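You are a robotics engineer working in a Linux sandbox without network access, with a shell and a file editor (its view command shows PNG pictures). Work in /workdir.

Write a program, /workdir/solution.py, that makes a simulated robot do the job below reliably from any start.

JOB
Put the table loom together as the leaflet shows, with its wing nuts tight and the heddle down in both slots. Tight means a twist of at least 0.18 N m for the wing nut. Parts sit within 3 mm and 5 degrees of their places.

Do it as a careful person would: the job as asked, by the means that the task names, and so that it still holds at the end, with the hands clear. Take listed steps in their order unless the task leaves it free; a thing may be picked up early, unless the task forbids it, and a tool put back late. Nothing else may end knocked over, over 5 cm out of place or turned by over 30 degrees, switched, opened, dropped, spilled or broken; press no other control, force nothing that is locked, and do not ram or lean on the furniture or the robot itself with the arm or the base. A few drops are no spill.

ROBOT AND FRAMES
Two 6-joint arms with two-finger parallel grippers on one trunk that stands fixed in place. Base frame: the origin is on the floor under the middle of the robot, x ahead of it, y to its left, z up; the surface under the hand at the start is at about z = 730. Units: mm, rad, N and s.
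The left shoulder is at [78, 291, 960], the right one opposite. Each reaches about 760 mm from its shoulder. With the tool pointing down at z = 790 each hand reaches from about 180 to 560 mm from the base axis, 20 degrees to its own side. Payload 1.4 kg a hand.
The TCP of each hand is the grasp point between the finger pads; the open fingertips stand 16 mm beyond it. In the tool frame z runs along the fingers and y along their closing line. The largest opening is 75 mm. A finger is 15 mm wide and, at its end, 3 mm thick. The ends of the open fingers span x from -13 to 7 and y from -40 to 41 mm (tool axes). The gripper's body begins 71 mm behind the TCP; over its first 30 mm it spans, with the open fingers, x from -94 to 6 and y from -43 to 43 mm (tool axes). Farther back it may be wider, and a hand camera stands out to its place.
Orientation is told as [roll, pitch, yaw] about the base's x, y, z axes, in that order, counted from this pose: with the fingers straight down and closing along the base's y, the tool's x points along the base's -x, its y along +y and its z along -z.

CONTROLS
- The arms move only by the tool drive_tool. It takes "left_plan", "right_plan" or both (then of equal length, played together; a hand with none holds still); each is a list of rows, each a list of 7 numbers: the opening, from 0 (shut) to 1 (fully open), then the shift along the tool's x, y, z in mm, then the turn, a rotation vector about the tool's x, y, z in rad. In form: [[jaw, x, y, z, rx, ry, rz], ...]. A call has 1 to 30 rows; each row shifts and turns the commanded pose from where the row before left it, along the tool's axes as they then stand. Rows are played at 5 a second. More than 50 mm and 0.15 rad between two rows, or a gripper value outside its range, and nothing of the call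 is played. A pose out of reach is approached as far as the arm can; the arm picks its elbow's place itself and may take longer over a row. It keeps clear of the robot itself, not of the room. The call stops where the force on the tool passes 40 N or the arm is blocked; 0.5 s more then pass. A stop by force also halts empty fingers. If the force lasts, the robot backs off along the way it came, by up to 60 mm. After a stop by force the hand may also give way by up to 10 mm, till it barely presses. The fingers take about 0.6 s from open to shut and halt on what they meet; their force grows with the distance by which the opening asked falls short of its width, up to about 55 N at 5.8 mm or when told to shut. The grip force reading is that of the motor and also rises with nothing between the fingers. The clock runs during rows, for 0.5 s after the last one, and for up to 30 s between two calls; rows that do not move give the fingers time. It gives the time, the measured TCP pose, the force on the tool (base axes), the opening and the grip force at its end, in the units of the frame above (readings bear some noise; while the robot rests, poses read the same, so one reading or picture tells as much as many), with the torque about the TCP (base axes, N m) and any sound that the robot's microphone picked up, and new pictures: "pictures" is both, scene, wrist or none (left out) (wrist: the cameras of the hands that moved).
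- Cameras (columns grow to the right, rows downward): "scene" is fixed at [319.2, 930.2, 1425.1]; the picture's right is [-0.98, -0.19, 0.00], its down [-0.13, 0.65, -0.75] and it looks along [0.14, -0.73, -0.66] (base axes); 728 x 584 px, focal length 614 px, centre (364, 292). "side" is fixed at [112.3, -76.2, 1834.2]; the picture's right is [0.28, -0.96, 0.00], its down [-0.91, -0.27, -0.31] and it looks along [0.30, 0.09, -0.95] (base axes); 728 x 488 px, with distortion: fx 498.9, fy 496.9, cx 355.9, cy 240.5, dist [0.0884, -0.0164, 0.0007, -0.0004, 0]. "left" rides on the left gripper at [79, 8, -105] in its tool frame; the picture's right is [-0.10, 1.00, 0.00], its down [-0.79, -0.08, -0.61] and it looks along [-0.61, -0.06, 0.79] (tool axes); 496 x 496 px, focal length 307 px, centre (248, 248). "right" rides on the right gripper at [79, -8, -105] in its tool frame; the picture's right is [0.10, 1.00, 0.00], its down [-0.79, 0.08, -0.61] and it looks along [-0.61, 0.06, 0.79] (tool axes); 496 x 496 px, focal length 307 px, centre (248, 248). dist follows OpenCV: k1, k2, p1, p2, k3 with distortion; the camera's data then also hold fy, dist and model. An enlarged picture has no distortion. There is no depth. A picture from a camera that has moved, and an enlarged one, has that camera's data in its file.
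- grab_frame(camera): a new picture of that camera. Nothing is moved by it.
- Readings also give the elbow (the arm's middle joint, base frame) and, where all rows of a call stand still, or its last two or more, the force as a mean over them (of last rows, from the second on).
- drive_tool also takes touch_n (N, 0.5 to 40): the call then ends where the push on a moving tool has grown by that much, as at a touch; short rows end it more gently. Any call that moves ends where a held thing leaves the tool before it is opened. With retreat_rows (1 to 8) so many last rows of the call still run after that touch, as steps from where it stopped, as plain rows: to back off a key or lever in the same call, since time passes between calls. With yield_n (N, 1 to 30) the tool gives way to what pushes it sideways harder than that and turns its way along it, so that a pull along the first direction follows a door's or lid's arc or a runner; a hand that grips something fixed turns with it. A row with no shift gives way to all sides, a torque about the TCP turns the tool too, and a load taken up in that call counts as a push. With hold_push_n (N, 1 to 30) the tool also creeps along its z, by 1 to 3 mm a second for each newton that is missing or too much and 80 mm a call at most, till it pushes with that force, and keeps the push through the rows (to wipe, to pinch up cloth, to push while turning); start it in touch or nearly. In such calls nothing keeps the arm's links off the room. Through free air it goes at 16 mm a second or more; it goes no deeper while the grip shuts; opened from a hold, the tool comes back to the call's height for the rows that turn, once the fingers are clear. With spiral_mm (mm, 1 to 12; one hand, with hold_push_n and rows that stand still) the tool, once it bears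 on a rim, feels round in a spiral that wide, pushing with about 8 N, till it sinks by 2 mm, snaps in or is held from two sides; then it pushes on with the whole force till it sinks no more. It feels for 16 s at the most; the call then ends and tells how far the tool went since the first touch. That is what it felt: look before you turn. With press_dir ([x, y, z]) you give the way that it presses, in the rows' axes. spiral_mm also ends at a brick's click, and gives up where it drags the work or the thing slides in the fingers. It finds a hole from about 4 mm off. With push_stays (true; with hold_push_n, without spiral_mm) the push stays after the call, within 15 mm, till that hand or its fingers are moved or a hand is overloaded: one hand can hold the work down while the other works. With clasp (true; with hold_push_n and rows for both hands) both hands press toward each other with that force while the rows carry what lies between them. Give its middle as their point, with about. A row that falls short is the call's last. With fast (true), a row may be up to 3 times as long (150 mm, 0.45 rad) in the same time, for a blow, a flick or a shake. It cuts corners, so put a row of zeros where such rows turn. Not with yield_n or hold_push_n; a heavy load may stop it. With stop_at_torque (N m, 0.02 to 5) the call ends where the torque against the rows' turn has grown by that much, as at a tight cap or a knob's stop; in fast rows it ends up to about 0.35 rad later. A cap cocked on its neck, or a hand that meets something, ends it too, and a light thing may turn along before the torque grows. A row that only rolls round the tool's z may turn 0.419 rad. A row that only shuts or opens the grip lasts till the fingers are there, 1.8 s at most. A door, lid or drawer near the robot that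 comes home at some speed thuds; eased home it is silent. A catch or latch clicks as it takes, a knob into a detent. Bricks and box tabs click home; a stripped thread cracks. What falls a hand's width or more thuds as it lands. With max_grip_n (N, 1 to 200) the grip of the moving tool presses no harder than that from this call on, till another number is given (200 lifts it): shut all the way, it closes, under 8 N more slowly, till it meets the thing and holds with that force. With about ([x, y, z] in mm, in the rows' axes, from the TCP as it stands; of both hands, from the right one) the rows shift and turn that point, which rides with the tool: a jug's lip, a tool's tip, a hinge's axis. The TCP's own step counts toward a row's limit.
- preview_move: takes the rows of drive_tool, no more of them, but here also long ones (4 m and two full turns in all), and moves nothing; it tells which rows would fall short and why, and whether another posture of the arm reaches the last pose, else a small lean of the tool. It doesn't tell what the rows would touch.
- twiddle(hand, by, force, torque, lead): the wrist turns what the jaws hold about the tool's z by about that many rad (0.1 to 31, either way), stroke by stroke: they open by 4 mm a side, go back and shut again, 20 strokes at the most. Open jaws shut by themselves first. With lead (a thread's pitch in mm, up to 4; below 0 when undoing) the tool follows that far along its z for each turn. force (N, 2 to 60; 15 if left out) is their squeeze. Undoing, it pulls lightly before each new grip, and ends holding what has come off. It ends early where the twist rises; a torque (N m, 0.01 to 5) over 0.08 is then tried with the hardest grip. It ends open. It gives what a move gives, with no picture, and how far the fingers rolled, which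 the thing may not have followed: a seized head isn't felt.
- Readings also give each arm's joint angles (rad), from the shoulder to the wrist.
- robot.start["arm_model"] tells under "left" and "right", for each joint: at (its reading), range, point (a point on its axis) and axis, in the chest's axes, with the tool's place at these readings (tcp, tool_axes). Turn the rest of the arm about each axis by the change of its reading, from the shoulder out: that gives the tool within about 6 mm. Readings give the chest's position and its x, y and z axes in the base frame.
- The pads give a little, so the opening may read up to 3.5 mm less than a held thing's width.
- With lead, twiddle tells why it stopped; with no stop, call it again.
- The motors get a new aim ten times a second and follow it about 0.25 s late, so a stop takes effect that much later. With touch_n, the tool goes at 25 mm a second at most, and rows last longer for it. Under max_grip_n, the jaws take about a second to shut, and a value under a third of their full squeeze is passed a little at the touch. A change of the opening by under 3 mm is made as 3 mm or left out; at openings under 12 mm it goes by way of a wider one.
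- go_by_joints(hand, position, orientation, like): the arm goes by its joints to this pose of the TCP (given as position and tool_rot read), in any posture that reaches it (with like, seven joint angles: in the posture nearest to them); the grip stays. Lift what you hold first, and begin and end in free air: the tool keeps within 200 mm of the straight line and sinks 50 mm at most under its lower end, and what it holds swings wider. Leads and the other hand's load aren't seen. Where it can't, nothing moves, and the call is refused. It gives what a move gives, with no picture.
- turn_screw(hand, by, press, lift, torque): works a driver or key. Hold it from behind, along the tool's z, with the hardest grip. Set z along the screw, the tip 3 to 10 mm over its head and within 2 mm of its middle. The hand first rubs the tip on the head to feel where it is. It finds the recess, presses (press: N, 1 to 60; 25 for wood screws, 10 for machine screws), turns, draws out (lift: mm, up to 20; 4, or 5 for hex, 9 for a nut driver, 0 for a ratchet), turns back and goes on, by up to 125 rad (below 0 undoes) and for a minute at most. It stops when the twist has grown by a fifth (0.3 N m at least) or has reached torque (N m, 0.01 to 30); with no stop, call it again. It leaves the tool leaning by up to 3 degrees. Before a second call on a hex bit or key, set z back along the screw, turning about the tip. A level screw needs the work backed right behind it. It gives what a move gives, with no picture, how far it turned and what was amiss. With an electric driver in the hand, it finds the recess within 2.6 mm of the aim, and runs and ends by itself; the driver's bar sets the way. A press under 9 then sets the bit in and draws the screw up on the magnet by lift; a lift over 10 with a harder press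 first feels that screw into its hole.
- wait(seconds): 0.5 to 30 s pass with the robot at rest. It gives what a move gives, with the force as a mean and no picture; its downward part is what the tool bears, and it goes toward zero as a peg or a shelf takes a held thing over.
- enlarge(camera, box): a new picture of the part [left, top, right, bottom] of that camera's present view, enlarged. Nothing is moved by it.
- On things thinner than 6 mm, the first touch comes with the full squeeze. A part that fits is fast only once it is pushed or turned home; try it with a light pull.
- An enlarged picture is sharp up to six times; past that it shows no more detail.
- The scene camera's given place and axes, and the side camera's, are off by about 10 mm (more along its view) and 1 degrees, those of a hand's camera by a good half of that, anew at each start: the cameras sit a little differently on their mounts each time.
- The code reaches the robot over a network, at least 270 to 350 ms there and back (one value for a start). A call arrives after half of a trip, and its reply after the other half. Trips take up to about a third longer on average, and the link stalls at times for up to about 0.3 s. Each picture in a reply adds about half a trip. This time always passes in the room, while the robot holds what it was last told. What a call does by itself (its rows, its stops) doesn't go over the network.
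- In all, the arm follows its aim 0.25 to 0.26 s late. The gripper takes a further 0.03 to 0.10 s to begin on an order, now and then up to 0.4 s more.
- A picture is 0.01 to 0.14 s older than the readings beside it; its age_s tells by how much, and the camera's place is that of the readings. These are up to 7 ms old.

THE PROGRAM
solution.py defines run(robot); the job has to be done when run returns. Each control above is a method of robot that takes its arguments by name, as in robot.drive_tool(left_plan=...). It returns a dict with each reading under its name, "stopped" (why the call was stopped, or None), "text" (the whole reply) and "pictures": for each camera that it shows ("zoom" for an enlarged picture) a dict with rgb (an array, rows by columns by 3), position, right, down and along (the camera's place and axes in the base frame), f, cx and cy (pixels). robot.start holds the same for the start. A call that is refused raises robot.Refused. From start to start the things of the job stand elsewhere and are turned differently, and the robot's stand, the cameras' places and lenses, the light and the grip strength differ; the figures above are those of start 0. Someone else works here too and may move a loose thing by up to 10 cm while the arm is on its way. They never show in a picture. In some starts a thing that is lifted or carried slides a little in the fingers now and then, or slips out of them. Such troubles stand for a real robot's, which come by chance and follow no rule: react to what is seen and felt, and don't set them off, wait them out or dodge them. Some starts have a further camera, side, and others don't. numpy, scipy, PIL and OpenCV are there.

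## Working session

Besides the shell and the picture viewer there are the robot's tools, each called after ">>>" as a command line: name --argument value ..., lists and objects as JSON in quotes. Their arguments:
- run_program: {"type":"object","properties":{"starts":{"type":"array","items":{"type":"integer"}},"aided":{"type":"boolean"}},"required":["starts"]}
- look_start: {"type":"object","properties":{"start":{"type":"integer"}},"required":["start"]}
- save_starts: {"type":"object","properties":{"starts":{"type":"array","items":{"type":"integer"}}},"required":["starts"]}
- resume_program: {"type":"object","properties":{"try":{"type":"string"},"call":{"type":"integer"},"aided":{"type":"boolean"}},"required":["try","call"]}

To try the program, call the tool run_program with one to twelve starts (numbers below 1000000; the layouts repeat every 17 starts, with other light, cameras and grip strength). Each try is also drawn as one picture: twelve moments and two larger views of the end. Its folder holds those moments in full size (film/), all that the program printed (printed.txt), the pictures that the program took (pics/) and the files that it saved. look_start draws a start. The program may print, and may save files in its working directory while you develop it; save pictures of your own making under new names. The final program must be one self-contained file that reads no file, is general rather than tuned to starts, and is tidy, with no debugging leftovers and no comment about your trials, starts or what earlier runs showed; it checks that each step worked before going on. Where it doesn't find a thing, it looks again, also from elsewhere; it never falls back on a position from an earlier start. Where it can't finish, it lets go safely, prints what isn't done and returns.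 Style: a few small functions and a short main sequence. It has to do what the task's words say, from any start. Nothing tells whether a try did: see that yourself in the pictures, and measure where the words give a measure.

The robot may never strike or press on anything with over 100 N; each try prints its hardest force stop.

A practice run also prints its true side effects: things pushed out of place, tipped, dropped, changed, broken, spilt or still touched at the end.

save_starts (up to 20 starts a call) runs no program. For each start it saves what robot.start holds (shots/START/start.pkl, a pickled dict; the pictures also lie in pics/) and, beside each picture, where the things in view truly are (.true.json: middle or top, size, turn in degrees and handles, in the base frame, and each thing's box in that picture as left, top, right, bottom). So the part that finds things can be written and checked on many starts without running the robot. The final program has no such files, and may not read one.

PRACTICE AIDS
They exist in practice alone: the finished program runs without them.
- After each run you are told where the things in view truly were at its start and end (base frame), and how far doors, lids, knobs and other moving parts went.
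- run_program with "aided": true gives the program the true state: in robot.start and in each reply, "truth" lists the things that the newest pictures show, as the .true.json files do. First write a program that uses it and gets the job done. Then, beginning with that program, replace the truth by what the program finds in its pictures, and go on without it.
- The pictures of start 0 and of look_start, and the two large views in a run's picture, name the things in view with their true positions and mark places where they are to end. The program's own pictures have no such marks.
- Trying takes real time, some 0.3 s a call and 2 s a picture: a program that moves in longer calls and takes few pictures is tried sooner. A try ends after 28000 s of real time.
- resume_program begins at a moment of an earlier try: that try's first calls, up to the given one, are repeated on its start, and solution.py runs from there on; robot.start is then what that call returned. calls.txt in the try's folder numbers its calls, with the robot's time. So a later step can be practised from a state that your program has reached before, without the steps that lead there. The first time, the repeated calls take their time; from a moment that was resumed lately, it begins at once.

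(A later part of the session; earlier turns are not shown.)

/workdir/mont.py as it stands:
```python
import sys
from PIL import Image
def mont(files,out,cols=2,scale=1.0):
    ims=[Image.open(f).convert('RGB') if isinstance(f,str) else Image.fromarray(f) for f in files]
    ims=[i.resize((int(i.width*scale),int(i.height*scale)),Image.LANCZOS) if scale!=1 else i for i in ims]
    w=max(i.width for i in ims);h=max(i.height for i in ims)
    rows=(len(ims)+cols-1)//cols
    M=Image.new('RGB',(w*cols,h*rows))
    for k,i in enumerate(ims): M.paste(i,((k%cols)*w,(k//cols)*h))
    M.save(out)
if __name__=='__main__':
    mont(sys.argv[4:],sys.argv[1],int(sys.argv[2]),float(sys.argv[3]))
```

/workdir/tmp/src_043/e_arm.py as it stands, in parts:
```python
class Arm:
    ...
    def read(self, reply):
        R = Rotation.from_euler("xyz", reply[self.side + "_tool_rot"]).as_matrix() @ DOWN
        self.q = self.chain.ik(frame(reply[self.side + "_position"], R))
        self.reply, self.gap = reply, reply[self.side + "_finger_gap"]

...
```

```bash
cd /workdir; for s in 1762 1765 ; do echo "=== $s"; awk '/PLAN heddle/{p=1} p' runs/044_start$s/notes.txt | grep -v "found\|spare\|   bed\|   end" | awk '/show/{printf " %s", $2; next} /held/{h=$0; next} {printf "\n%s | %s", substr($0,1,130), h; h=""}' | cut -c1-200 | head -75; done
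```

```text
=== 1762

PLAN heddle left [661.  35.] [453. -18. 760.] 1.16 1.25 call 764 t 9508.91 | 
inspect heddle [-2.53 -2.04  0.41] 0.33 0.65 0 |  169
inspect heddle [ 0.98 -0.79 -4.15] 0.22 0.6 0 |  170
at grasp [-0.62 -2.4  -5.53] [-0.91 -1.3  -1.34] F [0.1, -1.2, 2.2] | 
inspect heddle [-1.14 -2.45 -0.65] -0.15 0.59 0 |  171
at grasp [-0.52 -1.53 -1.06] [-0.15 -0.07 -0.37] F [0.8, 0.3, 2.3] | 
gripped 6.9 11.87 | 
lifted 6.9 |  172 173
stroke heddle 70 [ 0.8  -0.12 55.97  0.18  0.26 -0.31] [56.42 55.52] F [4.9, -3.5, 0.3] err [ 2.4 -1.8  4.   1. ] |    held 0.58 [-0.34  0.42  0.78 -0.18 -0.16  0.42] 6.9 174
stroke heddle 30 [-0.19  0.88 26.08  0.47 -0.9  -0.65] [24.53 27.64] F [-0.2, -0.1, 3.2] err [ 6.9 -0.6  0.1  7. ] |    held 0.64 [ 1.8   0.59  0.11  0.12 -0.16  1.1 ] 6.9 175
stroke heddle 30 [-3.21 -1.03 22.94 -0.55 -0.53  0.31] [22.03 23.85] F [1.7, 0.0, 3.1] err [ 8.1  0.4 -1.1  8. ] |    held 0.52 [ 2.28 -0.38 -0.02  0.67 -0.15  0.73] 6.9 176
stroke heddle 0 [-8.74  1.29  7.17  0.88 -0.75 -0.11] [5.88 8.45] F [1.9, -1.0, 10.8] err [14.5 -1.2 -7.8 14. ] |    held 0.37 [ 5.87  0.79 -1.12  0.17 -0.16  0.66] 6.9 177
stroke heddle 0 [-4.46 -0.42  7.25  0.25 -0.51 -0.82] [6.38 8.12] F [4.4, -2.1, 12.2] err [14.3  0.9 -7.7 14. ] |    held 0.58 [ 5.14 -0.31 -0.9   0.59 -0.15  1.35] 6.9 178
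stroke heddle 0 [-5.14 -0.14  7.27  0.89 -0.54 -0.21] [6.34 8.2 ] F [4.4, -2.3, 11.5] err [14.   0.4 -7.7 14. ] |    held 0.44 [ 5.15 -0.08 -0.91  0.34 -0.16  1.54] 6.9 179
stroke heddle 0 [-4.55 -0.07  7.28  0.24 -0.49 -0.29] [6.43 8.13] F [1.5, -0.5, 9.2] err [14.4  0.5 -7.7 14. ] |    held 0.52 [ 5.15  0.1  -0.9   0.58 -0.16  1.78] 6.9 180
stroke heddle 0 [-3.88 -0.12  7.43  0.61 -0.69 -0.21] [6.25 8.61] F [4.3, -1.6, 11.1] err [13.7  0.5 -7.6 14. ] |    held 0.52 [ 5.15  0.02 -0.9   0.56 -0.16  1.74] 6.9 181
stroke heddle 0 [-3.35 -0.13  7.48  0.43 -0.66 -0.35] [6.34 8.63] F [2.4, -0.3, 9.9] err [14.1  0.6 -7.5 15. ] |    held 0.52 [ 5.15  0.17 -0.9   0.59 -0.16  1.84] 6.9 182
stroke heddle 0 [-3.07 -0.09  7.52  0.44 -0.73 -0.2 ] [6.27 8.77] F [2.8, -0.9, 11.3] err [13.8  0.5 -7.5 15. ] |    held 0.53 [ 5.14  0.05 -0.9   0.6  -0.16  1.84] 6.9 183
stroke heddle 0 [-2.74 -0.08  7.59  0.57 -0.8  -0.26] [6.22 8.96] F [5.6, -2.4, 11.5] err [14.5  0.5 -7.4 15. ] |    held 0.51 [ 5.15  0.09 -0.9   0.59 -0.16  1.82] 6.9 184
stroke heddle 0 [-2.34 -0.16  7.6   0.62 -0.76 -0.19] [6.3 8.9] F [1.7, -0.2, 9.6] err [14.1  0.6 -8.4 15. ] |    held 0.53 [ 5.14  0.04 -0.9   0.61 -0.15  1.9 ] 6.9 185
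stroke heddle 0 [-0.8   0.07  7.85  0.63 -0.77  0.03] [6.51 9.18] F [0.9, -0.1, 9.0] err [13.6  0.4 -8.2 15. ] |    held 0.56 [ 4.65 -0.09 -0.76  0.64 -0.15  2.  ] 6.9
TROUBLE the heddle does not go on call 803 bed[453, -12, 770] 87/0; riser[532, -122, 757] 7/0; riser[374, 97, 757] -113/0; riser[5 | 
down [14.9  -3.86  6.17 -0.45 -2.5  -0.22] F [-0.7, -1.0, 8.0] |    held 0.37 [ 4.44  0.29 -0.69  0.08 -0.16  1.17] 6.9
inspect heddle [-0.27 -2.33  0.02] 0.21 0.56 0 |  186
TRUE ['heddle[430, 396, 764] 1/0'] | 
PLAN heddle left [435. 394.] [453. -13. 760.] 0.04 1.06 call 844 t 9781.67 | 
inspect heddle [ 3.58 -0.21  0.02] -0.09 0.51 0 |  187
inspect heddle [-0.38  2.14 -0.  ] 0.65 0.5 0 |  188
at grasp [1.51 1.2  0.33] [1.43 1.38 0.87] F [0.0, 0.1, 1.6] | 
gripped 6.9 7.6 | 
lifted 6.9 |  189 190
stroke heddle 70 [ 4.77  5.46 60.14  1.05 -0.85 -0.57] [58.68 61.6 ] F [-1.0, 0.4, -0.7] err [-1.2 -1.5  3.1  1. ] |    held 0.45 [-0.52 -0.02 -0.33 -0.17 -0.06  0.16] 6.9 191
stroke heddle 70 [-3.96 -3.35 57.98 -0.    0.14  0.19] [58.23 57.73] F [2.2, -1.9, 0.0] err [-0.8 -0.9  3.   1. ] |    held 0.4 [-0.26 -0.12 -0.33 -0.1  -0.06  0.17] 6.9 192
stroke heddle 70 [-0.97 -0.7  57.35 -0.11  0.12  0.15] [57.56 57.15] F [7.7, -6.4, 2.4] err [-0.9 -1.4  2.4  1. ] |    held 0.41 [-0.26 -0.18 -0.33 -0.01 -0.06  0.15] 6.9 193
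stroke heddle 30 [ 0.45  1.25 24.25  0.54 -0.23 -0.14] [23.85 24.65] F [0.0, -0.9, 0.5] err [-1.6 -0.5  2.3  1. ] |    held 0.45 [-0.51 -0.26 -0.33  0.06 -0.06  0.22] 6.9 194
stroke heddle 0 [-0.94 -0.87  8.64  1.12  0.25  0.23] [9.06 8.22] F [5.0, -6.3, 11.4] err [-1.9 -0.6  2.6  2. ] |    held 0.47 [-0.52 -0.09 -0.34 -0.09 -0.06  0.24] 6.9
TROUBLE the heddle does not go on call 867 bed[453, -12, 770] 87/0; riser[532, -122, 757] 7/0; riser[374, 97, 757] -113/0; riser[5 | 
down [ 2.91  0.38  0.96  0.04 -0.78  0.38] F [0.2, -0.7, 6.3] |    held 0.56 [ 0.23  0.11 -0.34 -0.27 -0.06  0.05] 6.9
inspect heddle [-0.56  0.3   0.02] 0.01 0.53 0 |  195
TRUE ['heddle[418, 203, 764] 1/0'] | 
PLAN heddle right [422. 201.] [453. -13. 760.] 0.75 0.9 call 909 t 9906.66 | 
inspect heddle [ 3.88  4.22 -0.  ] -0.42 0.66 0 |  196
inspect heddle [ 3.46 -0.13  0.16] -0.16 0.63 0 |  197
at grasp [ 4.54  0.27 -2.36] [ 0.03  0.4  -2.52] F [1.1, 0.9, 2.2] | 
inspect heddle [ 6.7  -0.6   0.15] -0.0 0.62 0 |  198
at grasp [ 6.08  0.06 -2.05] [-0.81  1.02 -2.21] F [-0.7, -0.3, 2.4] | 
inspect heddle [-1.09  0.1   0.1 ] -0.02 0.64 0 |  199
at grasp [-1.25  0.45 -3.11] [-0.84  1.21 -3.21] F [-1.0, 0.1, 1.4] | 
inspect heddle [-1.83  1.13  0.09] 0.15 0.63 0 |  200
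at grasp [-0.81  0.76 -4.49] [ 0.2   0.96 -4.58] F [0.3, 0.6, 1.7] | 
gripped 6.9 10.19 | 
lifted 6.9 |  201 202
stroke heddle 70 [-1.28 -0.35 59.52 -0.05  0.2   0.04] [59.87 59.17] F [-0.5, 0.4, 1.7] err [16.7 -0.4 -4.5  0. ] |    held 0.45 [ 2.7   0.41  3.69  0.04  0.36 -0.19] 6.9 203
stroke heddle 30 [ 0.65 -1.97 31.54 -0.66 -0.38 -0.86] [30.87 32.21] F [3.9, 0.8, 8.0] err [17.7 -0.3 -3.5  1. ] |    held 0.49 [ 2.7   0.4   3.7   0.01  0.36 -0.01] 6.9 204
stroke heddle 30 [-0.21  0.84 31.38 -0.31 -0.47  0.64] [30.58 32.18] F [2.3, 0.7, 8.3] err [18.  -0.3 -3.6  1. ] |    held 0.48 [2.71 0.38 3.7  0.05 0.36 0.07] 6.9 205
stroke heddle 0 [ 6.41 -0.9  24.89 -1.13 -3.94 -0.05] [18.09 31.69] F [-0.9, 0.8, 12.4] err [19.5 -0.6  8.9 15. ] |    held 0.34 [10.79 -0.3  -0.26  0.14  0.36  0.41] 7.3
TROUBLE the heddle does not go on call 935 bed[453, -12, 770] 87/0; riser[532, -122, 757] 7/0; riser[374, 97, 757] -113/0; riser[5 | 
down [ 2.4   4.13 -3.47  0.49 -1.03  0.26] F [0.8, -0.1, 4.1] |    held 0.43 [ 2.71 -0.75  3.7   0.28  0.36  0.5 ] 6.9
inspect heddle [2.59 0.29 0.04] 0.89 0.59 0 |  206
TRUE ['heddle[371, -504, 764] -112/0'] | 
PLAN heddle right [ 365. -524.] [453. -13. 760.] 0.04 0.45 call 979 t 45.49 | 
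inspect heddle [ 3.27 13.95  0.02] -0.79 0.47 0 |  207
inspect heddle [1.95 1.03 0.02] 0.94 0.49 0 |  208
at grasp [ 1.55  2.28 -0.34] [1.28 0.18 0.46] F [-0.5, -0.5, 2.3] | 
gripped 6.9 7.6 | 
lifted 6.9 |  209 210
stroke heddle 70 [-0.74 -0.11 58.11 -0.12 -0.07  0.54] [57.99 58.24] F [1.0, 1.3, -0.2] err [-0.7 -0.1  1.1  1. ] |    held 0.62 [ 2.69 -0.15  0.34  0.13 -0.29 -0.5 ] 6.9 211
stroke heddle 30 [ 0.02 -1.06 17.31 -0.11 -0.07 -0.48] [17.19 17.43] F [0.7, 1.2, 0.8] err [-1.  -0.1  1.3  1. ] |    held 0.59 [ 2.69 -0.26  0.34  0.1  -0.29 -0.38] 6.9 212
stroke heddle 0 [ -0.21  -0.89 -10.66  -0.15   0.04   0.11] [-10.6  -10.72] F [1.1, 0.3, 2.0] err [-0.2 -0.9  1.3  1. ] |    held 0.53 [ 2.68 -0.31  0.35  0.04 -0.29 -0.13] 6.9 213
sound [-0.83 -1.09  2.4  -0.48  0.45  0.24] F [1.3, 1.6, 6.0] err [-0.6 -0.8  1.4  1. ] |    held 0.51 [ 2.68 -0.3   0.35  0.04 -0.29 -0.08] 6.9
sounded [-0.56 -1.06  0.01 -0.55  0.45  0.23] err [-0.4 -0.8 -1.1  1. ] |    held 0.44 [ 2.38 -0.15  2.74  0.1  -0.29 -0.07] 6.9
misfit heddle 0.63 [0.93 0.11 0.01 0.63 0.   0.03] ['heddle[454, -12, 794] 87/0'] |  214
END bed[453, -12, 770] 87/0; riser[532, -122, 757] 7/0; riser[374, 97, 757] -113/0; riser[544, 87, 757] 143/0; riser[362, -112, 75 | 
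=== 1765

PLAN heddle left [646.  46.] [461.  29. 760.] 0.96 1.04 call 888 t 9740.07 | 
inspect heddle [-0.77 -1.12  3.3 ] -0.18 0.67 0 |  177
inspect heddle [ 0.32  1.6  -3.51] 0.19 0.68 0 |  178
at grasp [ 0.98  1.07 -3.11] [ 0.11 -1.49  0.41] F [-2.7, 0.7, 1.7] | 
inspect heddle [ 1.32  2.53 -0.43] 0.24 0.67 0 |  179
at grasp [ 0.45  1.85 -0.89] [-0.72 -2.03 -0.13] F [0.3, 0.7, 1.2] | 
gripped 7.0 11.16 | 
lifted 7.0 |  180 181
stroke heddle 70 [-10.34   2.6   59.66  -0.1   -0.2    0.04] [59.31 60.01] F [0.1, 0.1, 1.3] err [-9.2 -0.4 -1.3  0. ] |    held 0.65 [ 9.97 -0.35 -3.61  0.26  0.1   0.17] 7.0 182
stroke heddle 70 [10.32 -0.65 59.51 -0.07 -0.27 -0.43] [59.03 59.98] F [-0.2, 0.8, 1.2] err [-8.6 -0.  -1.5  1. ] |    held 0.61 [ 9.96 -0.28 -3.61  0.25  0.1   0.22] 7.0 183
stroke heddle 70 [ 3.13 -1.78 55.02 -0.26 -0.2  -0.48] [54.67 55.38] F [1.8, -1.6, 0.5] err [-9.8 -0.1 -2.   0. ] |    held 0.62 [ 9.95 -0.02 -3.63  0.25  0.11  0.37] 7.0 184
stroke heddle 70 [ 4.34 -1.22 54.37 -0.42 -0.28  0.17] [53.89 54.86] F [1.4, -1.0, 1.6] err [-6.6 -0.5 -1.6  0. ] |    held 0.65 [ 7.26 -0.28 -2.3   0.25  0.1   0.25] 7.0 185
stroke heddle 70 [ 6.2   0.83 57.23 -0.01 -0.18  0.01] [56.93 57.54] F [-1.7, 0.1, 0.2] err [ 2.3 -0.2 -1.8  0. ] |    held 0.64 [-0.16 -0.37  1.3   0.23  0.1   0.23] 7.0 186
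stroke heddle 70 [-7.5  -0.23 56.69  0.2  -0.11 -0.02] [56.5  56.88] F [-0.4, -1.0, 0.5] err [ 2.6 -1.  -1.3  0. ] |    held 0.65 [ 0.06 -0.35  1.19  0.25  0.1   0.23] 7.0 187
stroke heddle 70 [-2.29  2.66 58.72  0.29 -0.36  0.6 ] [58.1  59.34] F [-0.4, 0.6, 0.8] err [ 2.9 -1.2 -1.3  1. ] |    held 0.67 [-0.38 -0.4   1.41  0.2   0.1   0.2 ] 7.0 188
stroke heddle 70 [-12.67   0.76  57.47  -0.    -0.25  -0.22] [57.04 57.89] F [1.1, 0.2, 0.8] err [-8.6 -0.2 -1.5  0. ] |    held 0.64 [ 9.96 -0.29 -3.61  0.25  0.1   0.23] 7.0 189
stroke heddle 70 [ 9.54  0.35 59.22 -0.11 -0.61 -0.16] [58.16 60.28] F [-0.3, 0.2, 1.3] err [-9.3 -0.  -1.8  1. ] |    held 0.64 [ 9.95 -0.04 -3.63  0.27  0.11  0.37] 7.0 190
stroke heddle 70 [ 3.   -1.77 55.15 -0.18 -0.4  -0.26] [54.47 55.84] F [0.5, -1.1, 1.1] err [-9.9 -0.  -1.8  0. ] |    held 0.64 [ 9.96 -0.01 -3.63  0.26  0.11  0.38] 7.0 191
stroke heddle 70 [ 5.22 -0.99 55.71 -0.37 -0.21  0.01] [55.36 56.07] F [-0.3, -1.5, 1.0] err [-5.7 -0.3 -1.3  0. ] |    held 0.65 [ 7.26 -0.28 -2.3   0.25  0.1   0.26] 7.0 192
stroke heddle 70 [-5.81  0.39 53.82 -0.08 -0.15 -0.02] [53.55 54.08] F [0.5, -0.6, 1.5] err [-8.7 -0.7 -1.2  0. ] |    held 0.64 [ 9.97 -0.32 -3.61  0.23  0.1   0.22] 7.0 193
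stroke heddle 70 [-0.25  2.27 56.79  0.05 -0.28  0.56] [56.3  57.28] F [0.0, 0.3, 1.7] err [-9.1 -0.9 -1.2  1. ] |    held 0.66 [ 9.96 -0.33 -3.61  0.21  0.1   0.21] 7.0 194
stroke heddle 30 [14.29  1.09 28.15  1.63 -1.88 -0.81] [24.93 31.38] F [-0.2, 1.0, 4.3] err [-0.1 -0.7 -2.8  4. ] |    held 0.56 [ 1.39 -0.07  0.51 -0.12  0.1   0.86] 7.0 195
stroke heddle 30 [-0.23 -2.19 17.22 -0.1  -0.54 -0.34] [16.3  18.15] F [-0.4, 0.5, 1.3] err [-0.1 -1.2 -2.8  2. ] |    held 0.56 [ 1.39 -0.17  0.52  0.29  0.11  0.59] 7.0 196
stroke heddle 30 [-3.32  0.62 16.81  0.58 -0.62 -0.21] [15.75 17.87] F [0.5, -0.4, 0.9] err [-0.1 -1.2 -3.2  2. ] |    held 0.57 [ 1.39 -0.14  0.52  0.22  0.1   0.59] 7.0 197
stroke heddle 0 [-12.42   0.16 -10.39   0.19  -0.86   0.12] [-11.88  -8.91] F [-0.7, -0.6, 2.4] err [-9.2 -0.7 -3.4  3. ] |    held 0.59 [ 9.71 -0.05 -3.52  0.26  0.11  0.59] 7.0 198
sound [-2.1   0.26  1.63  0.21 -0.87  0.17] F [0.1, -0.3, 6.0] err [ 0.4 -0.8 -2.4  2. ] |    held 0.57 [ 0.95 -0.17  0.74  0.23  0.1   0.58] 7.0
sounded [-10.82  -0.02  -0.13   0.23  -0.86   0.06] err [-8.3 -1.  -4.2  2. ] |    held 0.55 [ 9.53 -0.26 -1.62  0.26  0.11  0.68] 7.0 199
stroke heddle 0 [-8.34  3.83 -2.23  0.7   0.44  1.05] [-1.48 -2.98] F [-1.1, 3.4, 6.7] err [-10.4  -2.   -5.2   3. ] |    held 0.57 [10.89 -0.18 -2.26  0.46  0.11  0.94] 7.0 200
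stroke heddle 0 [-1.56  2.82 -5.95  0.42  1.39  1.62] [-3.56 -8.33] F [-0.9, 4.3, 5.3] err [-3.9  0.9 -7.9  4. ] |    held 0.43 [ 3.67  0.55  1.23 -0.02  0.1   0.25] 7.0 201
stroke heddle 0 [-2.73 -1.68 -8.12  0.24  0.15 -0.85] [-7.86 -8.38] F [0.4, 1.4, 4.0] err [-3.8  0.4 -8.1  5. ] |    held 0.41 [ 3.68  0.55  1.22 -0.08  0.11  0.24] 7.0 202
sound [-3.39 -1.13  4.03  0.21 -0.27 -0.78] F [0.5, 2.4, 9.5] err [-4.6  0.7 -8.   6. ] |    held 0.43 [3.92 0.59 1.12 0.01 0.1  0.26] 7.0
sounded [-0.41 -3.81  0.01  0.13 -0.27 -2.  ] err [ -1.6  -1.8 -12.    6. ] |    held 0.64 [ 2.97 -0.83  6.05  0.62  0.11  1.32] 7.0
misfit heddle 0.57 [ 0.98 -1.78  0.    1.6  -0.01 -1.9 ] ['heddle[468, 25, 806] -92/6'] |  203
misfit heddle 0.58 [ 7.15  2.46  0.01 -1.44 -0.01  1.33] ['heddle[468, 25, 806] -92/6'] |  204
misfit heddle 0.72 [-7.65 -2.52  0.01 -1.22 -0.   -1.24] ['heddle[468, 25, 806] -92/6'] |  205
PLAN heddle left [460.  25.] [462.  26. 760.] 0.06 0.11 call 958 t 9944.32 | 
inspect heddle [0.99 0.49 0.01] 0.62 0.48 0 |  206
inspect heddle [-0.91  2.48 -0.  ] -0.56 0.64 0 |  207
at grasp [-1.19  2.55 -1.36] [-0.02 -0.12 -1.35] F [-0.3, -1.5, 1.4] | 
gripped 7.2 7.6 | 
lifted 7.0 |  208 209
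stroke heddle 70 [ 0.42 -1.71 51.87 -0.61  0.32 -0.02] [52.42 51.32] F [6.2, -2.8, 0.8] err [ -1.7  -1.9 -14.1   6. ] |    held 0.69 [ 4.17 -0.93  0.74  0.4  -0.03  0.83] 7.0 210
stroke heddle 30 [ 0.27 -0.95 15.93 -0.15  0.01 -0.26] [15.95 15.9 ] F [-0.6, 0.9, 0.2] err [ -2.7  -2.  -14.1   6. ] |    held 0.54 [ 4.92 -0.89  0.63  0.35 -0.03  0.86] 7.0 211
stroke heddle 0 [-3.85  1.17 -4.17 -0.11 -0.08  0.69] [-4.31 -4.03] F [0.2, 0.9, 4.7] err [ -5.8   0.1 -19.2  13. ] |    held 0.42 [ 6.14  0.67  0.44 -0.04 -0.03  0.42] 7.0 212
stroke heddle 0 [ 0.03 -1.81 -4.81  0.04 -0.26 -1.33] [-5.26 -4.37] F [3.0, -0.3, 4.6] err [ -5.9  -1.9 -19.8  14. ] |    held 0.57 [ 6.39 -0.65  0.41  0.32 -0.03  1.61] 7.0 213
stroke heddle 0 [ 0.78  4.33  0.31  0.22 -0.54  2.1 ] [-0.62  1.25] F [1.2, 0.9, 6.5] err [ -7.    0.3 -22.7  18. ] |    held 0.36 [ 6.38  0.58  0.41 -0.06 -0.03  0.11] 7.0 214
stroke heddle 0 [-0.76 -0.96 -0.16  0.03 -0.06 -0.69] [-0.26 -0.05] F [2.0, 0.1, 7.7] err [ -6.8   0.9 -23.2  18. ] |    held 0.39 [ 6.38  0.57  0.41 -0.09 -0.03  0.18] 7.0 215
stroke heddle 0 [ 1.21 -0.43 -3.26  0.35 -0.16 -0.77] [-3.54 -2.98] F [3.7, -1.8, 5.5] err [ -5.7  -0.5 -21.3  16. ] |    held 0.37 [ 6.38 -0.26  0.41  0.13 -0.03  0.89] 7.0 216
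stroke heddle 0 [ 0.99 -1.13 -3.75  0.13 -0.1  -0.55] [-3.92 -3.58] F [2.8, -2.2, 5.4] err [ -6.   -1.2 -20.8  15. ] |    held 0.56 [ 6.38 -0.49  0.42  0.41 -0.03  1.3 ] 7.0 217
stroke heddle 0 [ 1.46 -0.7  -3.85  0.17 -0.23 -0.32] [-4.25 -3.45] F [3.2, -2.7, 6.0] err [ -6.5  -1.8 -20.8  15. ] |    held 0.54 [ 6.38 -0.39  0.42  0.36 -0.03  1.33] 7.0 218
stroke heddle 0 [ 1.98  1.26 -3.49  0.39 -0.4   0.72] [-4.18 -2.8 ] F [1.9, -1.3, 5.0] err [ -5.9   0.2 -20.5  15. ] |    held 0.46 [ 6.38  0.64  0.41 -0.03 -0.03  0.49] 7.0 219
stroke heddle 0 [ 0.92 -2.3  -4.03  0.17 -0.2  -1.23] [-4.37 -3.68] F [1.9, -2.3, 4.8] err [ -6.   -2.4 -20.   15. ] |    held 0.58 [ 6.39 -0.63  0.41  0.34 -0.03  1.54] 7.0 220
stroke heddle 0 [ 1.16  3.93  0.31  0.4  -0.65  2.03] [-0.83  1.44] F [-0.7, 0.7, 5.1] err [ -6.6   0.9 -22.7  18. ] |    held 0.42 [ 6.38  0.82  0.41 -0.02 -0.03  0.29] 7.0 221
stroke heddle 0 [-0.62 -2.1  -2.82  0.16  0.03 -1.15] [-2.77 -2.87] F [5.0, -3.3, 5.5] err [ -6.6  -1.2 -21.8  16. ] |    held 0.46 [ 6.38 -0.4   0.41  0.3  -0.03  1.16] 7.2 222
stroke heddle 0 [ 0.63  3.04  0.15  0.35 -0.64  1.31] [-0.97  1.26] F [1.0, -0.1, 4.8] err [ -6.2   1.  -22.9  18. ] |    held 0.43 [ 6.38  0.84  0.41 -0.01 -0.03  0.22] 7.0 223
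stroke heddle 0 [-0.94 -2.29 -1.3  -0.08 -0.12 -1.25] [-1.5 -1.1] F [5.6, -2.1, 6.8] err [ -6.9  -1.4 -22.3  17. ] |    held 0.53 [ 6.38 -0.52  0.42  0.45 -0.03  1.05] 7.0 224
stroke heddle 0 [ 0.06  2.83 -0.1   0.79 -0.31  1.4 ] [-0.64  0.45] F [5.2, -2.8, 7.1] err [ -6.8   0.9 -23.1  18. ] |    held 0.39 [ 6.38  0.59  0.41 -0.11 -0.03  0.09] 7.0 225
stroke heddle 0 [-1.88 -0.42 -1.13  0.47  0.06 -0.57] [-1.03 -1.24] F [5.6, -3.2, 6.2] err [ -6.9   0.6 -23.1  18. ] |    held 0.4 [ 6.38  0.56  0.41 -0.1  -0.03  0.03] 7.0 226
stroke heddle 0 [-1.34 -0.16 -1.59  0.62  0.27  0.11] [-1.13 -2.05] F [3.7, -2.6, 5.0] err [ -6.4   0.9 -22.6  17. ] |    held 0.36 [ 6.38  0.46  0.41 -0.15 -0.03 -0.16] 7.0 227
stroke heddle 0 [-0.27 -1.03 -0.24  0.08 -0.11 -0.92] [-0.43 -0.05] F [4.6, -2.3, 6.1] err [ -6.3   0.9 -23.2  18. ] |    held 0.44 [ 6.38  0.88  0.41  0.02 -0.03  0.13] 7.0 228
stroke heddle 0 [ 0.25 -3.74  4.07  0.29  0.05 -0.43] [4.16 3.98] F [2.3, -1.8, 6.1] err [ -4.8  -1.7 -17.9  11. ] |    held 0.47 [ 5.67 -0.72  0.52  0.34 -0.03  1.01] 7.0
TROUBLE the heddle does not go on call 1009 bed[469, 25, 770] -91/0; riser[553, -81, 757] -93/0; riser[385, 132, 757] -61/0; riser | 
down [-0.8   1.38 -0.29 -0.24 -0.08  0.12] F [1.2, 0.4, 3.8] |    held 0.49 [ 5.91 -0.95  0.49  0.33 -0.03  1.19] 7.0
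inspect heddle [3.13 2.85 0.  ] 1.57 0.5 0 |  229
TRUE ['heddle[421, 378, 764] 1/0'] | 
END bed[469, 25, 770] -91/0; riser[553, -81, 757] -93/0; riser[385, 132, 757] -61/0; riser[383, -79, 757] 46/0; riser[556, 129, 75 | 
```

```bash
cd /workdir; cat > dev/nt.py <<'E'
import sys,re,glob
run,lo,hi=sys.argv[1],int(sys.argv[2]),int(sys.argv[3]); w=int(sys.argv[4]) if len(sys.argv)>4 else 130
L=open(glob.glob(f'runs/*{run}*/notes.txt')[-1] if not run.startswith('0') else f'runs/{run}/notes.txt').read().split('\n')
h=''; out=''
for i,l in enumerate(L[lo-1:hi],lo):
    l=re.sub(r'\s+',' ',l).replace('[ ','[').replace(' ]',']')
    if l.startswith((' bed',' end','spare')): continue
    if l.startswith(' show'): h+=' #'+l.split()[1]; continue
    if l.startswith(' held'): h+=' |'+l; continue
    if l.startswith('found'): out+=' '+l[6:]; continue
    if l.startswith(('stroke','sound','down','lag')): out+=f'\n{i} {l[:w]}{h}'; h=''
    else: out+=h+f'\n{i} {l[:w]}'; h=''
print(out+h)
E
python dev/nt.py 044_start1754 192 330; python dev/nt.py 044_start1757 236 345
```

```text
193 misfit beam 0.82 [0.89 0.01 -1.86 0.06 0.41 -0.05] ['beam[305, 111, 793] 81/0'] #43
195 PLAN beam left [567. 329.] [477. 86. 782.] 0.0 0.22 call 249 t 7979.68
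196 inspect beam [0.33 -0.31 -0.85] 0.02 0.89 0 #44
198 inspect beam [0.39 0.57 -1.38] 0.1 0.84 0 #45
200 at grasp [0.39 -1.15 -3.04] [-1.33 -0.62 -3.] F [-0.3, 0.2, 2.3]
201 inspect beam [0.16 -2.32 -0.21] -0.25 0.83 0 #46
203 at grasp [1.98 -1.23 -0.89] [0.5 0.64 -0.67] F [-2.0, 0.1, 1.2]
204 gripped 25.4 26.0
205 lifted 25.4
206 TEXT 260 ['heard: thud']
207 HALT stopped in row 11 (left hand): the held thing left the tool; the commanded pose is now the measured one []
208 TROUBLE the arm was stopped on its way call 260 bed[388, 97, 770] -99/0; riser[456, -20, 757] 54/0; riser[321, 215, 757] -160/0; r beam [563. 289. 730.] 0.61 heddle [590. 81. 738.] 0.6 block [272. -105. 730.] 0.47 nut [324. -102. 730.] 0.45 nut [396. -140. 730.] 0.44 nut [560. -320. 730.] 0.39 block [656. 158. 730.] 0.37 nut [362. -255. 730.] 0.36
218 PLAN beam left [563. 289.] [476. 88. 782.] 0.9 1.12 call 298 t 8050.12
219 inspect beam [0.47 -2.33 -1.04] -0.16 0.87 0 #47
221 inspect beam [1.35 1.63 -0.32] 0.22 0.84 0 #48
223 at grasp [2.35 0.72 -1.75] [2. -0.01 -1.48] F [0.6, -0.8, 2.6]
224 gripped 25.2 26.0
225 lifted 25.2
229 lag [-1.78 -0.03 -3.27] | held 0.81 [-3.01 0.11 3.48 -0.12 -0.04 -0.12] 25.2 #49
233 stroke beam 0 [1.15 -0.77 -2.42 0.28 -0.29 -0.23] [-2.94 -1.9] F [3.5, -1.7, 6.5] err [4.4 -0.4 -2.9 1.] | held 0.85 [-3.11 0.11 3.63 -0.13 0.39 -0.09] 25.2 #50
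237 stroke beam 1 [1.02 -0.72 -2.32 0.77 -0.32 -0.12] [-2.89 -1.75] F [2.7, -2.1, 7.2] err [4.2 -0.4 -2.8 1.] | held 0.85 [-3.2 0.1 3.63 -0.13 1.01 -0.12] 25.2 #51
241 stroke beam 2 [-1.68 0.31 -2.41 0.33 -0.28 -0.2] [-2.92 -1.91] F [1.6, -0.8, 6.8] err [4.8 -0.8 -2.9 1.] | held 0.85 [-3.13 0.1 3.58 -0.12 1.29 -0.12] 25.2 #52
245 stroke beam 3 [-0.2 -0.26 -2.26 0.5 -0.28 0.42] [-2.76 -1.77] F [-0.2, 1.4, 5.9] err [5.1 -0.6 -2.8 1.] | held 0.84 [-3.3 0.1 3.64 -0.13 1.63 -0.11] 25.2 #53
249 stroke beam 4 [1.62 1.02 -2.26 0.32 -0.24 -0.42] [-2.68 -1.84] F [3.5, -2.5, 7.0] err [5.1 -0.6 -2.8 1.] | held 0.83 [-3.36 0.11 3.6 -0.12 2.1 -0.11] 25.2 #54
253 stroke beam 5 [-2.02 -0.53 -2.28 0.43 -0.36 -0.42] [-2.91 -1.64] F [0.7, -0.7, 5.7] err [4.3 -0.7 -2.8 1.] | held 0.81 [-3.06 0.11 3.44 -0.11 2.51 -0.12] 25.2 #55
257 stroke beam 6 [-0.32 -0.4 -2.16 0.42 -0.28 0.71] [-2.67 -1.66] F [-0.1, 0.6, 6.3] err [5. -0.7 -2.7 1.] | held 0.84 [-3.15 0.12 3.47 -0.12 2.87 -0.11] 25.2 #56
261 stroke beam 7 [1.32 2.8 -1.17 0.26 0.16 -0.64] [-0.88 -1.47] F [2.3, -0.9, 6.6] err [4.9 1.2 -1.7 1.] | held 0.84 [-3.1 0.12 3.42 -0.12 3.34 -0.12] 25.2 #57
265 stroke beam 8 [-1.93 -2.56 -2.15 0.31 -0.32 1.32] [-2.73 -1.57] F [2.3, -1.4, 6.0] err [4.1 -0.7 -2.6 1.] | held 0.84 [-2.97 0.14 3.33 -0.12 3.71 -0.11] 25.2 #58
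269 stroke beam 9 [0.55 1.21 -2.15 0.47 -0.18 -0.46] [-2.46 -1.84] F [1.9, 0.9, 6.6] err [5.1 -0.2 -2.7 1.] | held 0.84 [-3.08 0.14 3.4 -0.12 3.74 -0.11] 25.2 #59
273 stroke beam 10 [-1.72 -0.04 -2.01 0.51 -0.42 -0.41] [-2.76 -1.26] F [1.4, -1.1, 6.6] err [3.6 -0.4 -2.5 1.] | held 0.82 [-2.72 0.12 3.15 -0.1 3.87 -0.09] 25.2 #60
277 stroke beam 11 [-0.03 -0.91 -2.13 0.23 -0.33 -0.23] [-2.72 -1.54] F [0.0, -0.7, 6.0] err [4.2 -0.3 -2.6 1.] | held 0.82 [-2.86 0.13 3.23 -0.09 4.19 -0.1] 25.2 #61
281 stroke beam 12 [2.12 3.47 -1.12 0.14 0.22 -0.32] [-0.71 -1.52] F [2.0, -1.3, 7.0] err [4.9 0.8 -1.6 1.] | held 0.84 [-3.09 0.13 3.38 -0.11 4.23 -0.09] 25.2 #62
285 stroke beam 13 [-1.8 -1.86 -2.1 0.41 -0.31 0.97] [-2.66 -1.54] F [-0.1, -0.8, 5.7] err [4.2 -0. -2.6 1.] | held 0.84 [-3.1 0.12 3.34 -0.1 4.65 -0.09] 25.2 #63
289 stroke beam 14 [1.37 -1.15 -1.97 0.49 -0.32 0.43] [-2.55 -1.4] F [-0.7, 1.0, 5.7] err [4.6 -0.8 -2.5 1.] | held 0.83 [-3.02 0.12 3.29 -0.1 4.64 -0.08] 25.2 #64
293 stroke beam 15 [0.61 3.16 -1.14 0.5 0.15 -0.52] [-0.88 -1.41] F [0.5, -0.3, 6.8] err [4.4 0.6 -1.6 1.] | held 0.84 [-3.11 0.11 3.37 -0.11 4.64 -0.07] 25.2 #65
297 stroke beam 16 [-1.67 -3.39 -2.16 0.11 -0.33 -0.17] [-2.75 -1.57] F [2.4, 0.3, 7.7] err [4.2 -0.5 -2.7 1.] | held 0.83 [-2.81 0.11 3.16 -0.08 4.69 -0.06] 25.2 #66
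301 stroke beam 17 [2.17 4.79 -1.34 0.5 0.2 -0.91] [-0.96 -1.71] F [5.5, -0.4, 7.0] err [5.1 1.1 -1.8 1.] | held 0.84 [-3.18 0.12 3.33 -0.1 4.85 -0.04] 25.2 #67
302 TROUBLE the beam does not go on call 349 bed[388, 97, 770] -99/0; riser[456, -20, 757] 54/0; riser[321, 215, 757] -160/0; riser[28
304 down [0.61 -1.46 -1.51 -0.59 0.2 -0.32] F [-1.0, -0.4, 2.9] | held 0.84 [-3.06 0.14 3.09 -0.09 4.93 -0.03] 25.2
305 inspect beam [-0.13 0.67 -0.44] -0.08 0.87 0 #68
307 TRUE ['beam[555, 285, 741] -15/0'] beam [560. 288. 730.] 0.62 heddle [590. 81. 738.] 0.61 block [272. -105. 730.] 0.47 nut [396. -139. 730.] 0.44 nut [324. -102. 730.] 0.44 nut [560. -320. 730.] 0.37 block [656. 158. 730.] 0.37 nut [360. -256. 730.] 0.36
317 PLAN beam left [560. 288.] [476. 88. 782.] 0.9 1.31 call 391 t 8307.86
318 inspect beam [1.8 -2.14 -1.83] -0.14 0.88 0 #69
320 inspect beam [-0.54 2.2 0.11] 0.26 0.79 0 #70
322 at grasp [0.11 1.79 -1.67] [2. 1.05 -1.47] F [-1.7, -0.9, 3.3]
323 gripped 25.2 26.0
324 lifted 25.2
328 lag [-2.01 -0.33 -0.86] | held 0.79 [1.19 0.17 1.14 -0.63 -0.14 -0.2] 25.2 #71 | held 0.73 [1.07 0.1 1.2 -0.49 0.34 -0.14] 25.2

236 gripped 23.2 23.8
237 lifted 23.2
241 lag [-0.33 1.05 -0.64] | held 0.74 [-0.75 -0.09 1.78 0.07 0.31 0.39] 23.2 #48
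245 stroke rail 0 [-1.49 -0.46 -11.96 0.14 -0.4 0.01] [-12.54 -11.38] F [0.4, -0.5, 2.5] err [-0.5 0.2 1. 1.] | held 0.76 [-0.78 -0.11 1.67 0.12 0.24 0.31] 23.2 #49
246 home 0 [-0.55 0.06 14.49 0.43 -0.45 -0.38] F [-3.8, 2.3, 7.0] False
247 home 1 [-0.72 0.08 13.61 0.2 -0.16 -0.44] F [-3.4, 0.7, 6.0] False
248 home 2 [-0.71 -0.44 6.66 0.31 -0.97 -0.59] F [-2.6, 0.2, 4.6] False
249 home 3 [-0.9 0.08 7.04 1.97 0.48 -0.78] F [-3.2, 3.0, 5.9] False
251 misfit rail 0.63 [-1.27 -0.13 5.43 0.57 3.03 -0.1] ['rail[465, -77, 786] 90/4'] #50
254 misfit rail 0.67 [-0.64 -0.17 2.66 -0.12 1.22 -0.15] ['rail[465, -77, 786] 90/4'] #51
256 PLAN beam left [419. 208.] [382. 25. 782.] 0.0 0.04 call 337 t 8073.18
257 inspect beam [-0.12 -5.64 -0.51] 1.33 0.31 0 #52
259 inspect beam [1.79 -0.64 -6.88] 0.16 0.25 0 #53
261 TROUBLE the beam is not where it should be call 342 bed[464, 29, 770] -89/0; riser[379, -78, 757] -39/0; riser[378, 133, 757] 18/0 beam [471. 225. 730.] 0.73 beam [650. 337. 730.] 0.68 heddle [673. 20. 738.] 0.63 block [365. -307. 730.] 0.54 block [377. -186. 730.] 0.46 nut [653. -130. 730.] 0.46 nut [611. -287. 730.] 0.42 nut [525. -431. 730.] 0.4 nut [315. -129. 730.] 0.38
273 PLAN beam left [471. 225.] [379. 26. 782.] 0.0 0.34 call 376 t 8134.55
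274 inspect beam [-0.13 -0.73 -1.15] -0.02 0.89 0 #54
276 inspect beam [0.53 1.81 -0.15] 0.25 0.83 0 #55
278 at grasp [1.76 0.53 -0.7] [2.29 -0.37 -0.47] F [-1.5, -0.7, 1.7]
279 gripped 25.5 26.0
280 lifted 25.5
284 lag [0.52 -2.29 -3.02] | held 0.65 [-1.98 -0.18 1.31 0. -0.59 0.33] 25.5 #56
288 stroke beam 0 [0.37 -0.52 -15.34 -0.62 1.37 -0.03] [-12.88 -17.8] F [0.8, 0.1, 0.0] err [0.1 0.6 -1.8 0.] | held 0.67 [-1.93 -0.15 0.98 -0.05 0.95 0.49] 25.5 #57
289 home 0 [-1.61 1.57 11.1 0.8 0.35 0.25] F [4.5, -2.3, 8.2] False
290 home 1 [-2.06 1.72 -1.94 0.23 0.35 0.47] F [0.7, -1.3, 1.7] False
292 misfit beam 0.73 [0.31 0.02 -1.36 -0.24 0.31 0.18] ['beam[379, 27, 793] -89/0'] #58
294 PLAN beam left [650. 337.] [400. 280. 730.] 1.8 3.7 call 399 t 8208.23
295 inspect beam [2.94 1.09 -1.62] 0.34 0.81 0 #59
297 inspect beam [4.39 -0.08 -1.91] -0.09 0.86 0 #60
299 at grasp [6.19 0.33 -2.81] [5.1 -0.03 0.6] F [-12.2, -0.8, 1.8]
300 inspect beam [0.54 0.82 -1.95] 0.07 0.86 0 #61
302 at grasp [2.66 -0.05 -2.95] [1.22 -1.37 -2.39] F [0.7, 0.2, 1.0]
303 gripped 25.5 28.15
304 lifted 25.5
306 down [-0.7 1.61 3.67 0.23 0.12 -0.11] F [-3.8, 0.2, 8.4] | held 0.66 [0.3 0.07 7.97 -0.11 -1.52 -0.29] 25.5
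307 inspect beam [1.31 0.23 -3.75] -0.12 0.89 0 #62
309 TRUE ['beam[396, 281, 741] -135/0']
310 PLAN beam left [400. 281.] [551. 26. 782.] 1.05 1.57 call 418 t 8240.13
311 inspect beam [-0.49 0.49 0.72] -0.06 0.9 0 #63
313 inspect beam [0.93 -0.94 -1.21] -0.25 0.88 0 #64
315 at grasp [0.68 0.54 -2.28] [-0.82 0.13 -2.05] F [-4.0, 0.6, 1.5]
316 gripped 25.2 26.0
317 lifted 25.2
321 lag [3.98 0.29 1.4] | held 0.81 [-1.84 -0.14 2.1 -0.13 0.47 0.26] 25.2 #65
325 stroke beam 0 [-3.21 -3.66 -0.23 0.02 -0.03 -0.13] [-0.29 -0.17] F [-3.6, 0.6, 3.4] err [-4.3 0.8 -0.7 0.] | held 0.81 [-1.76 -0.09 1.9 -0.09 0.41 0.18] 25.2 #66
329 stroke beam 1 [-0.97 1.4 -0.45 0.77 0.47 0.02] [0.39 -1.29] F [4.0, -1.6, 5.3] err [-4.6 0.8 -1. 1.] | held 0.82 [-1.87 -0.1 2.15 -0.07 0.48 0.12] 25.2 #67
333 stroke beam 2 [-0.77 0.42 -0.54 0.6 0.41 0.1] [0.19 -1.28] F [3.6, -1.6, 6.1] err [-3.8 0.8 -1. 1.] | held 0.82 [-1.87 -0.1 2.22 -0.03 0.16 0.03] 25.2 #68
337 stroke beam 3 [0.4 0.03 -0.51 0.55 0.54 -0.07] [0.47 -1.48] F [3.1, -1.1, 5.5] err [-4. 1.1 -1. 1.] | held 0.82 [-1.87 -0.09 2.25 -0.01 0.06 -0.02] 25.2 #69
341 stroke beam 4 [0.91 0. -0.65 0.66 0.54 -0.06] [0.32 -1.63] F [3.7, -0.2, 5.7] err [-4.5 1.2 -1.2 1.] | held 0.82 [-1.9 -0.09 2.34 0. -0.05 -0.05] 25.2 #70
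345 stroke beam 5 [1.32 -0.24 -0.89 1.14 0.52 0.03] [0.04 -1.82] F [-2.1, 2.7, 4.3] err [-3.9 0.5 -1.4 1.] | held 0.82 [-1.88 -0.08 2.3 0.01 -0.04 -0.08] 25.2 #71
```

```bash
cd /workdir; python mont.py tmp/m.png 3 1.1 runs/044_start1754/show_0{48,50,71}.jpg runs/044_start1757/show_0{57,64,67}.jpg
```

```text
(no output)
```

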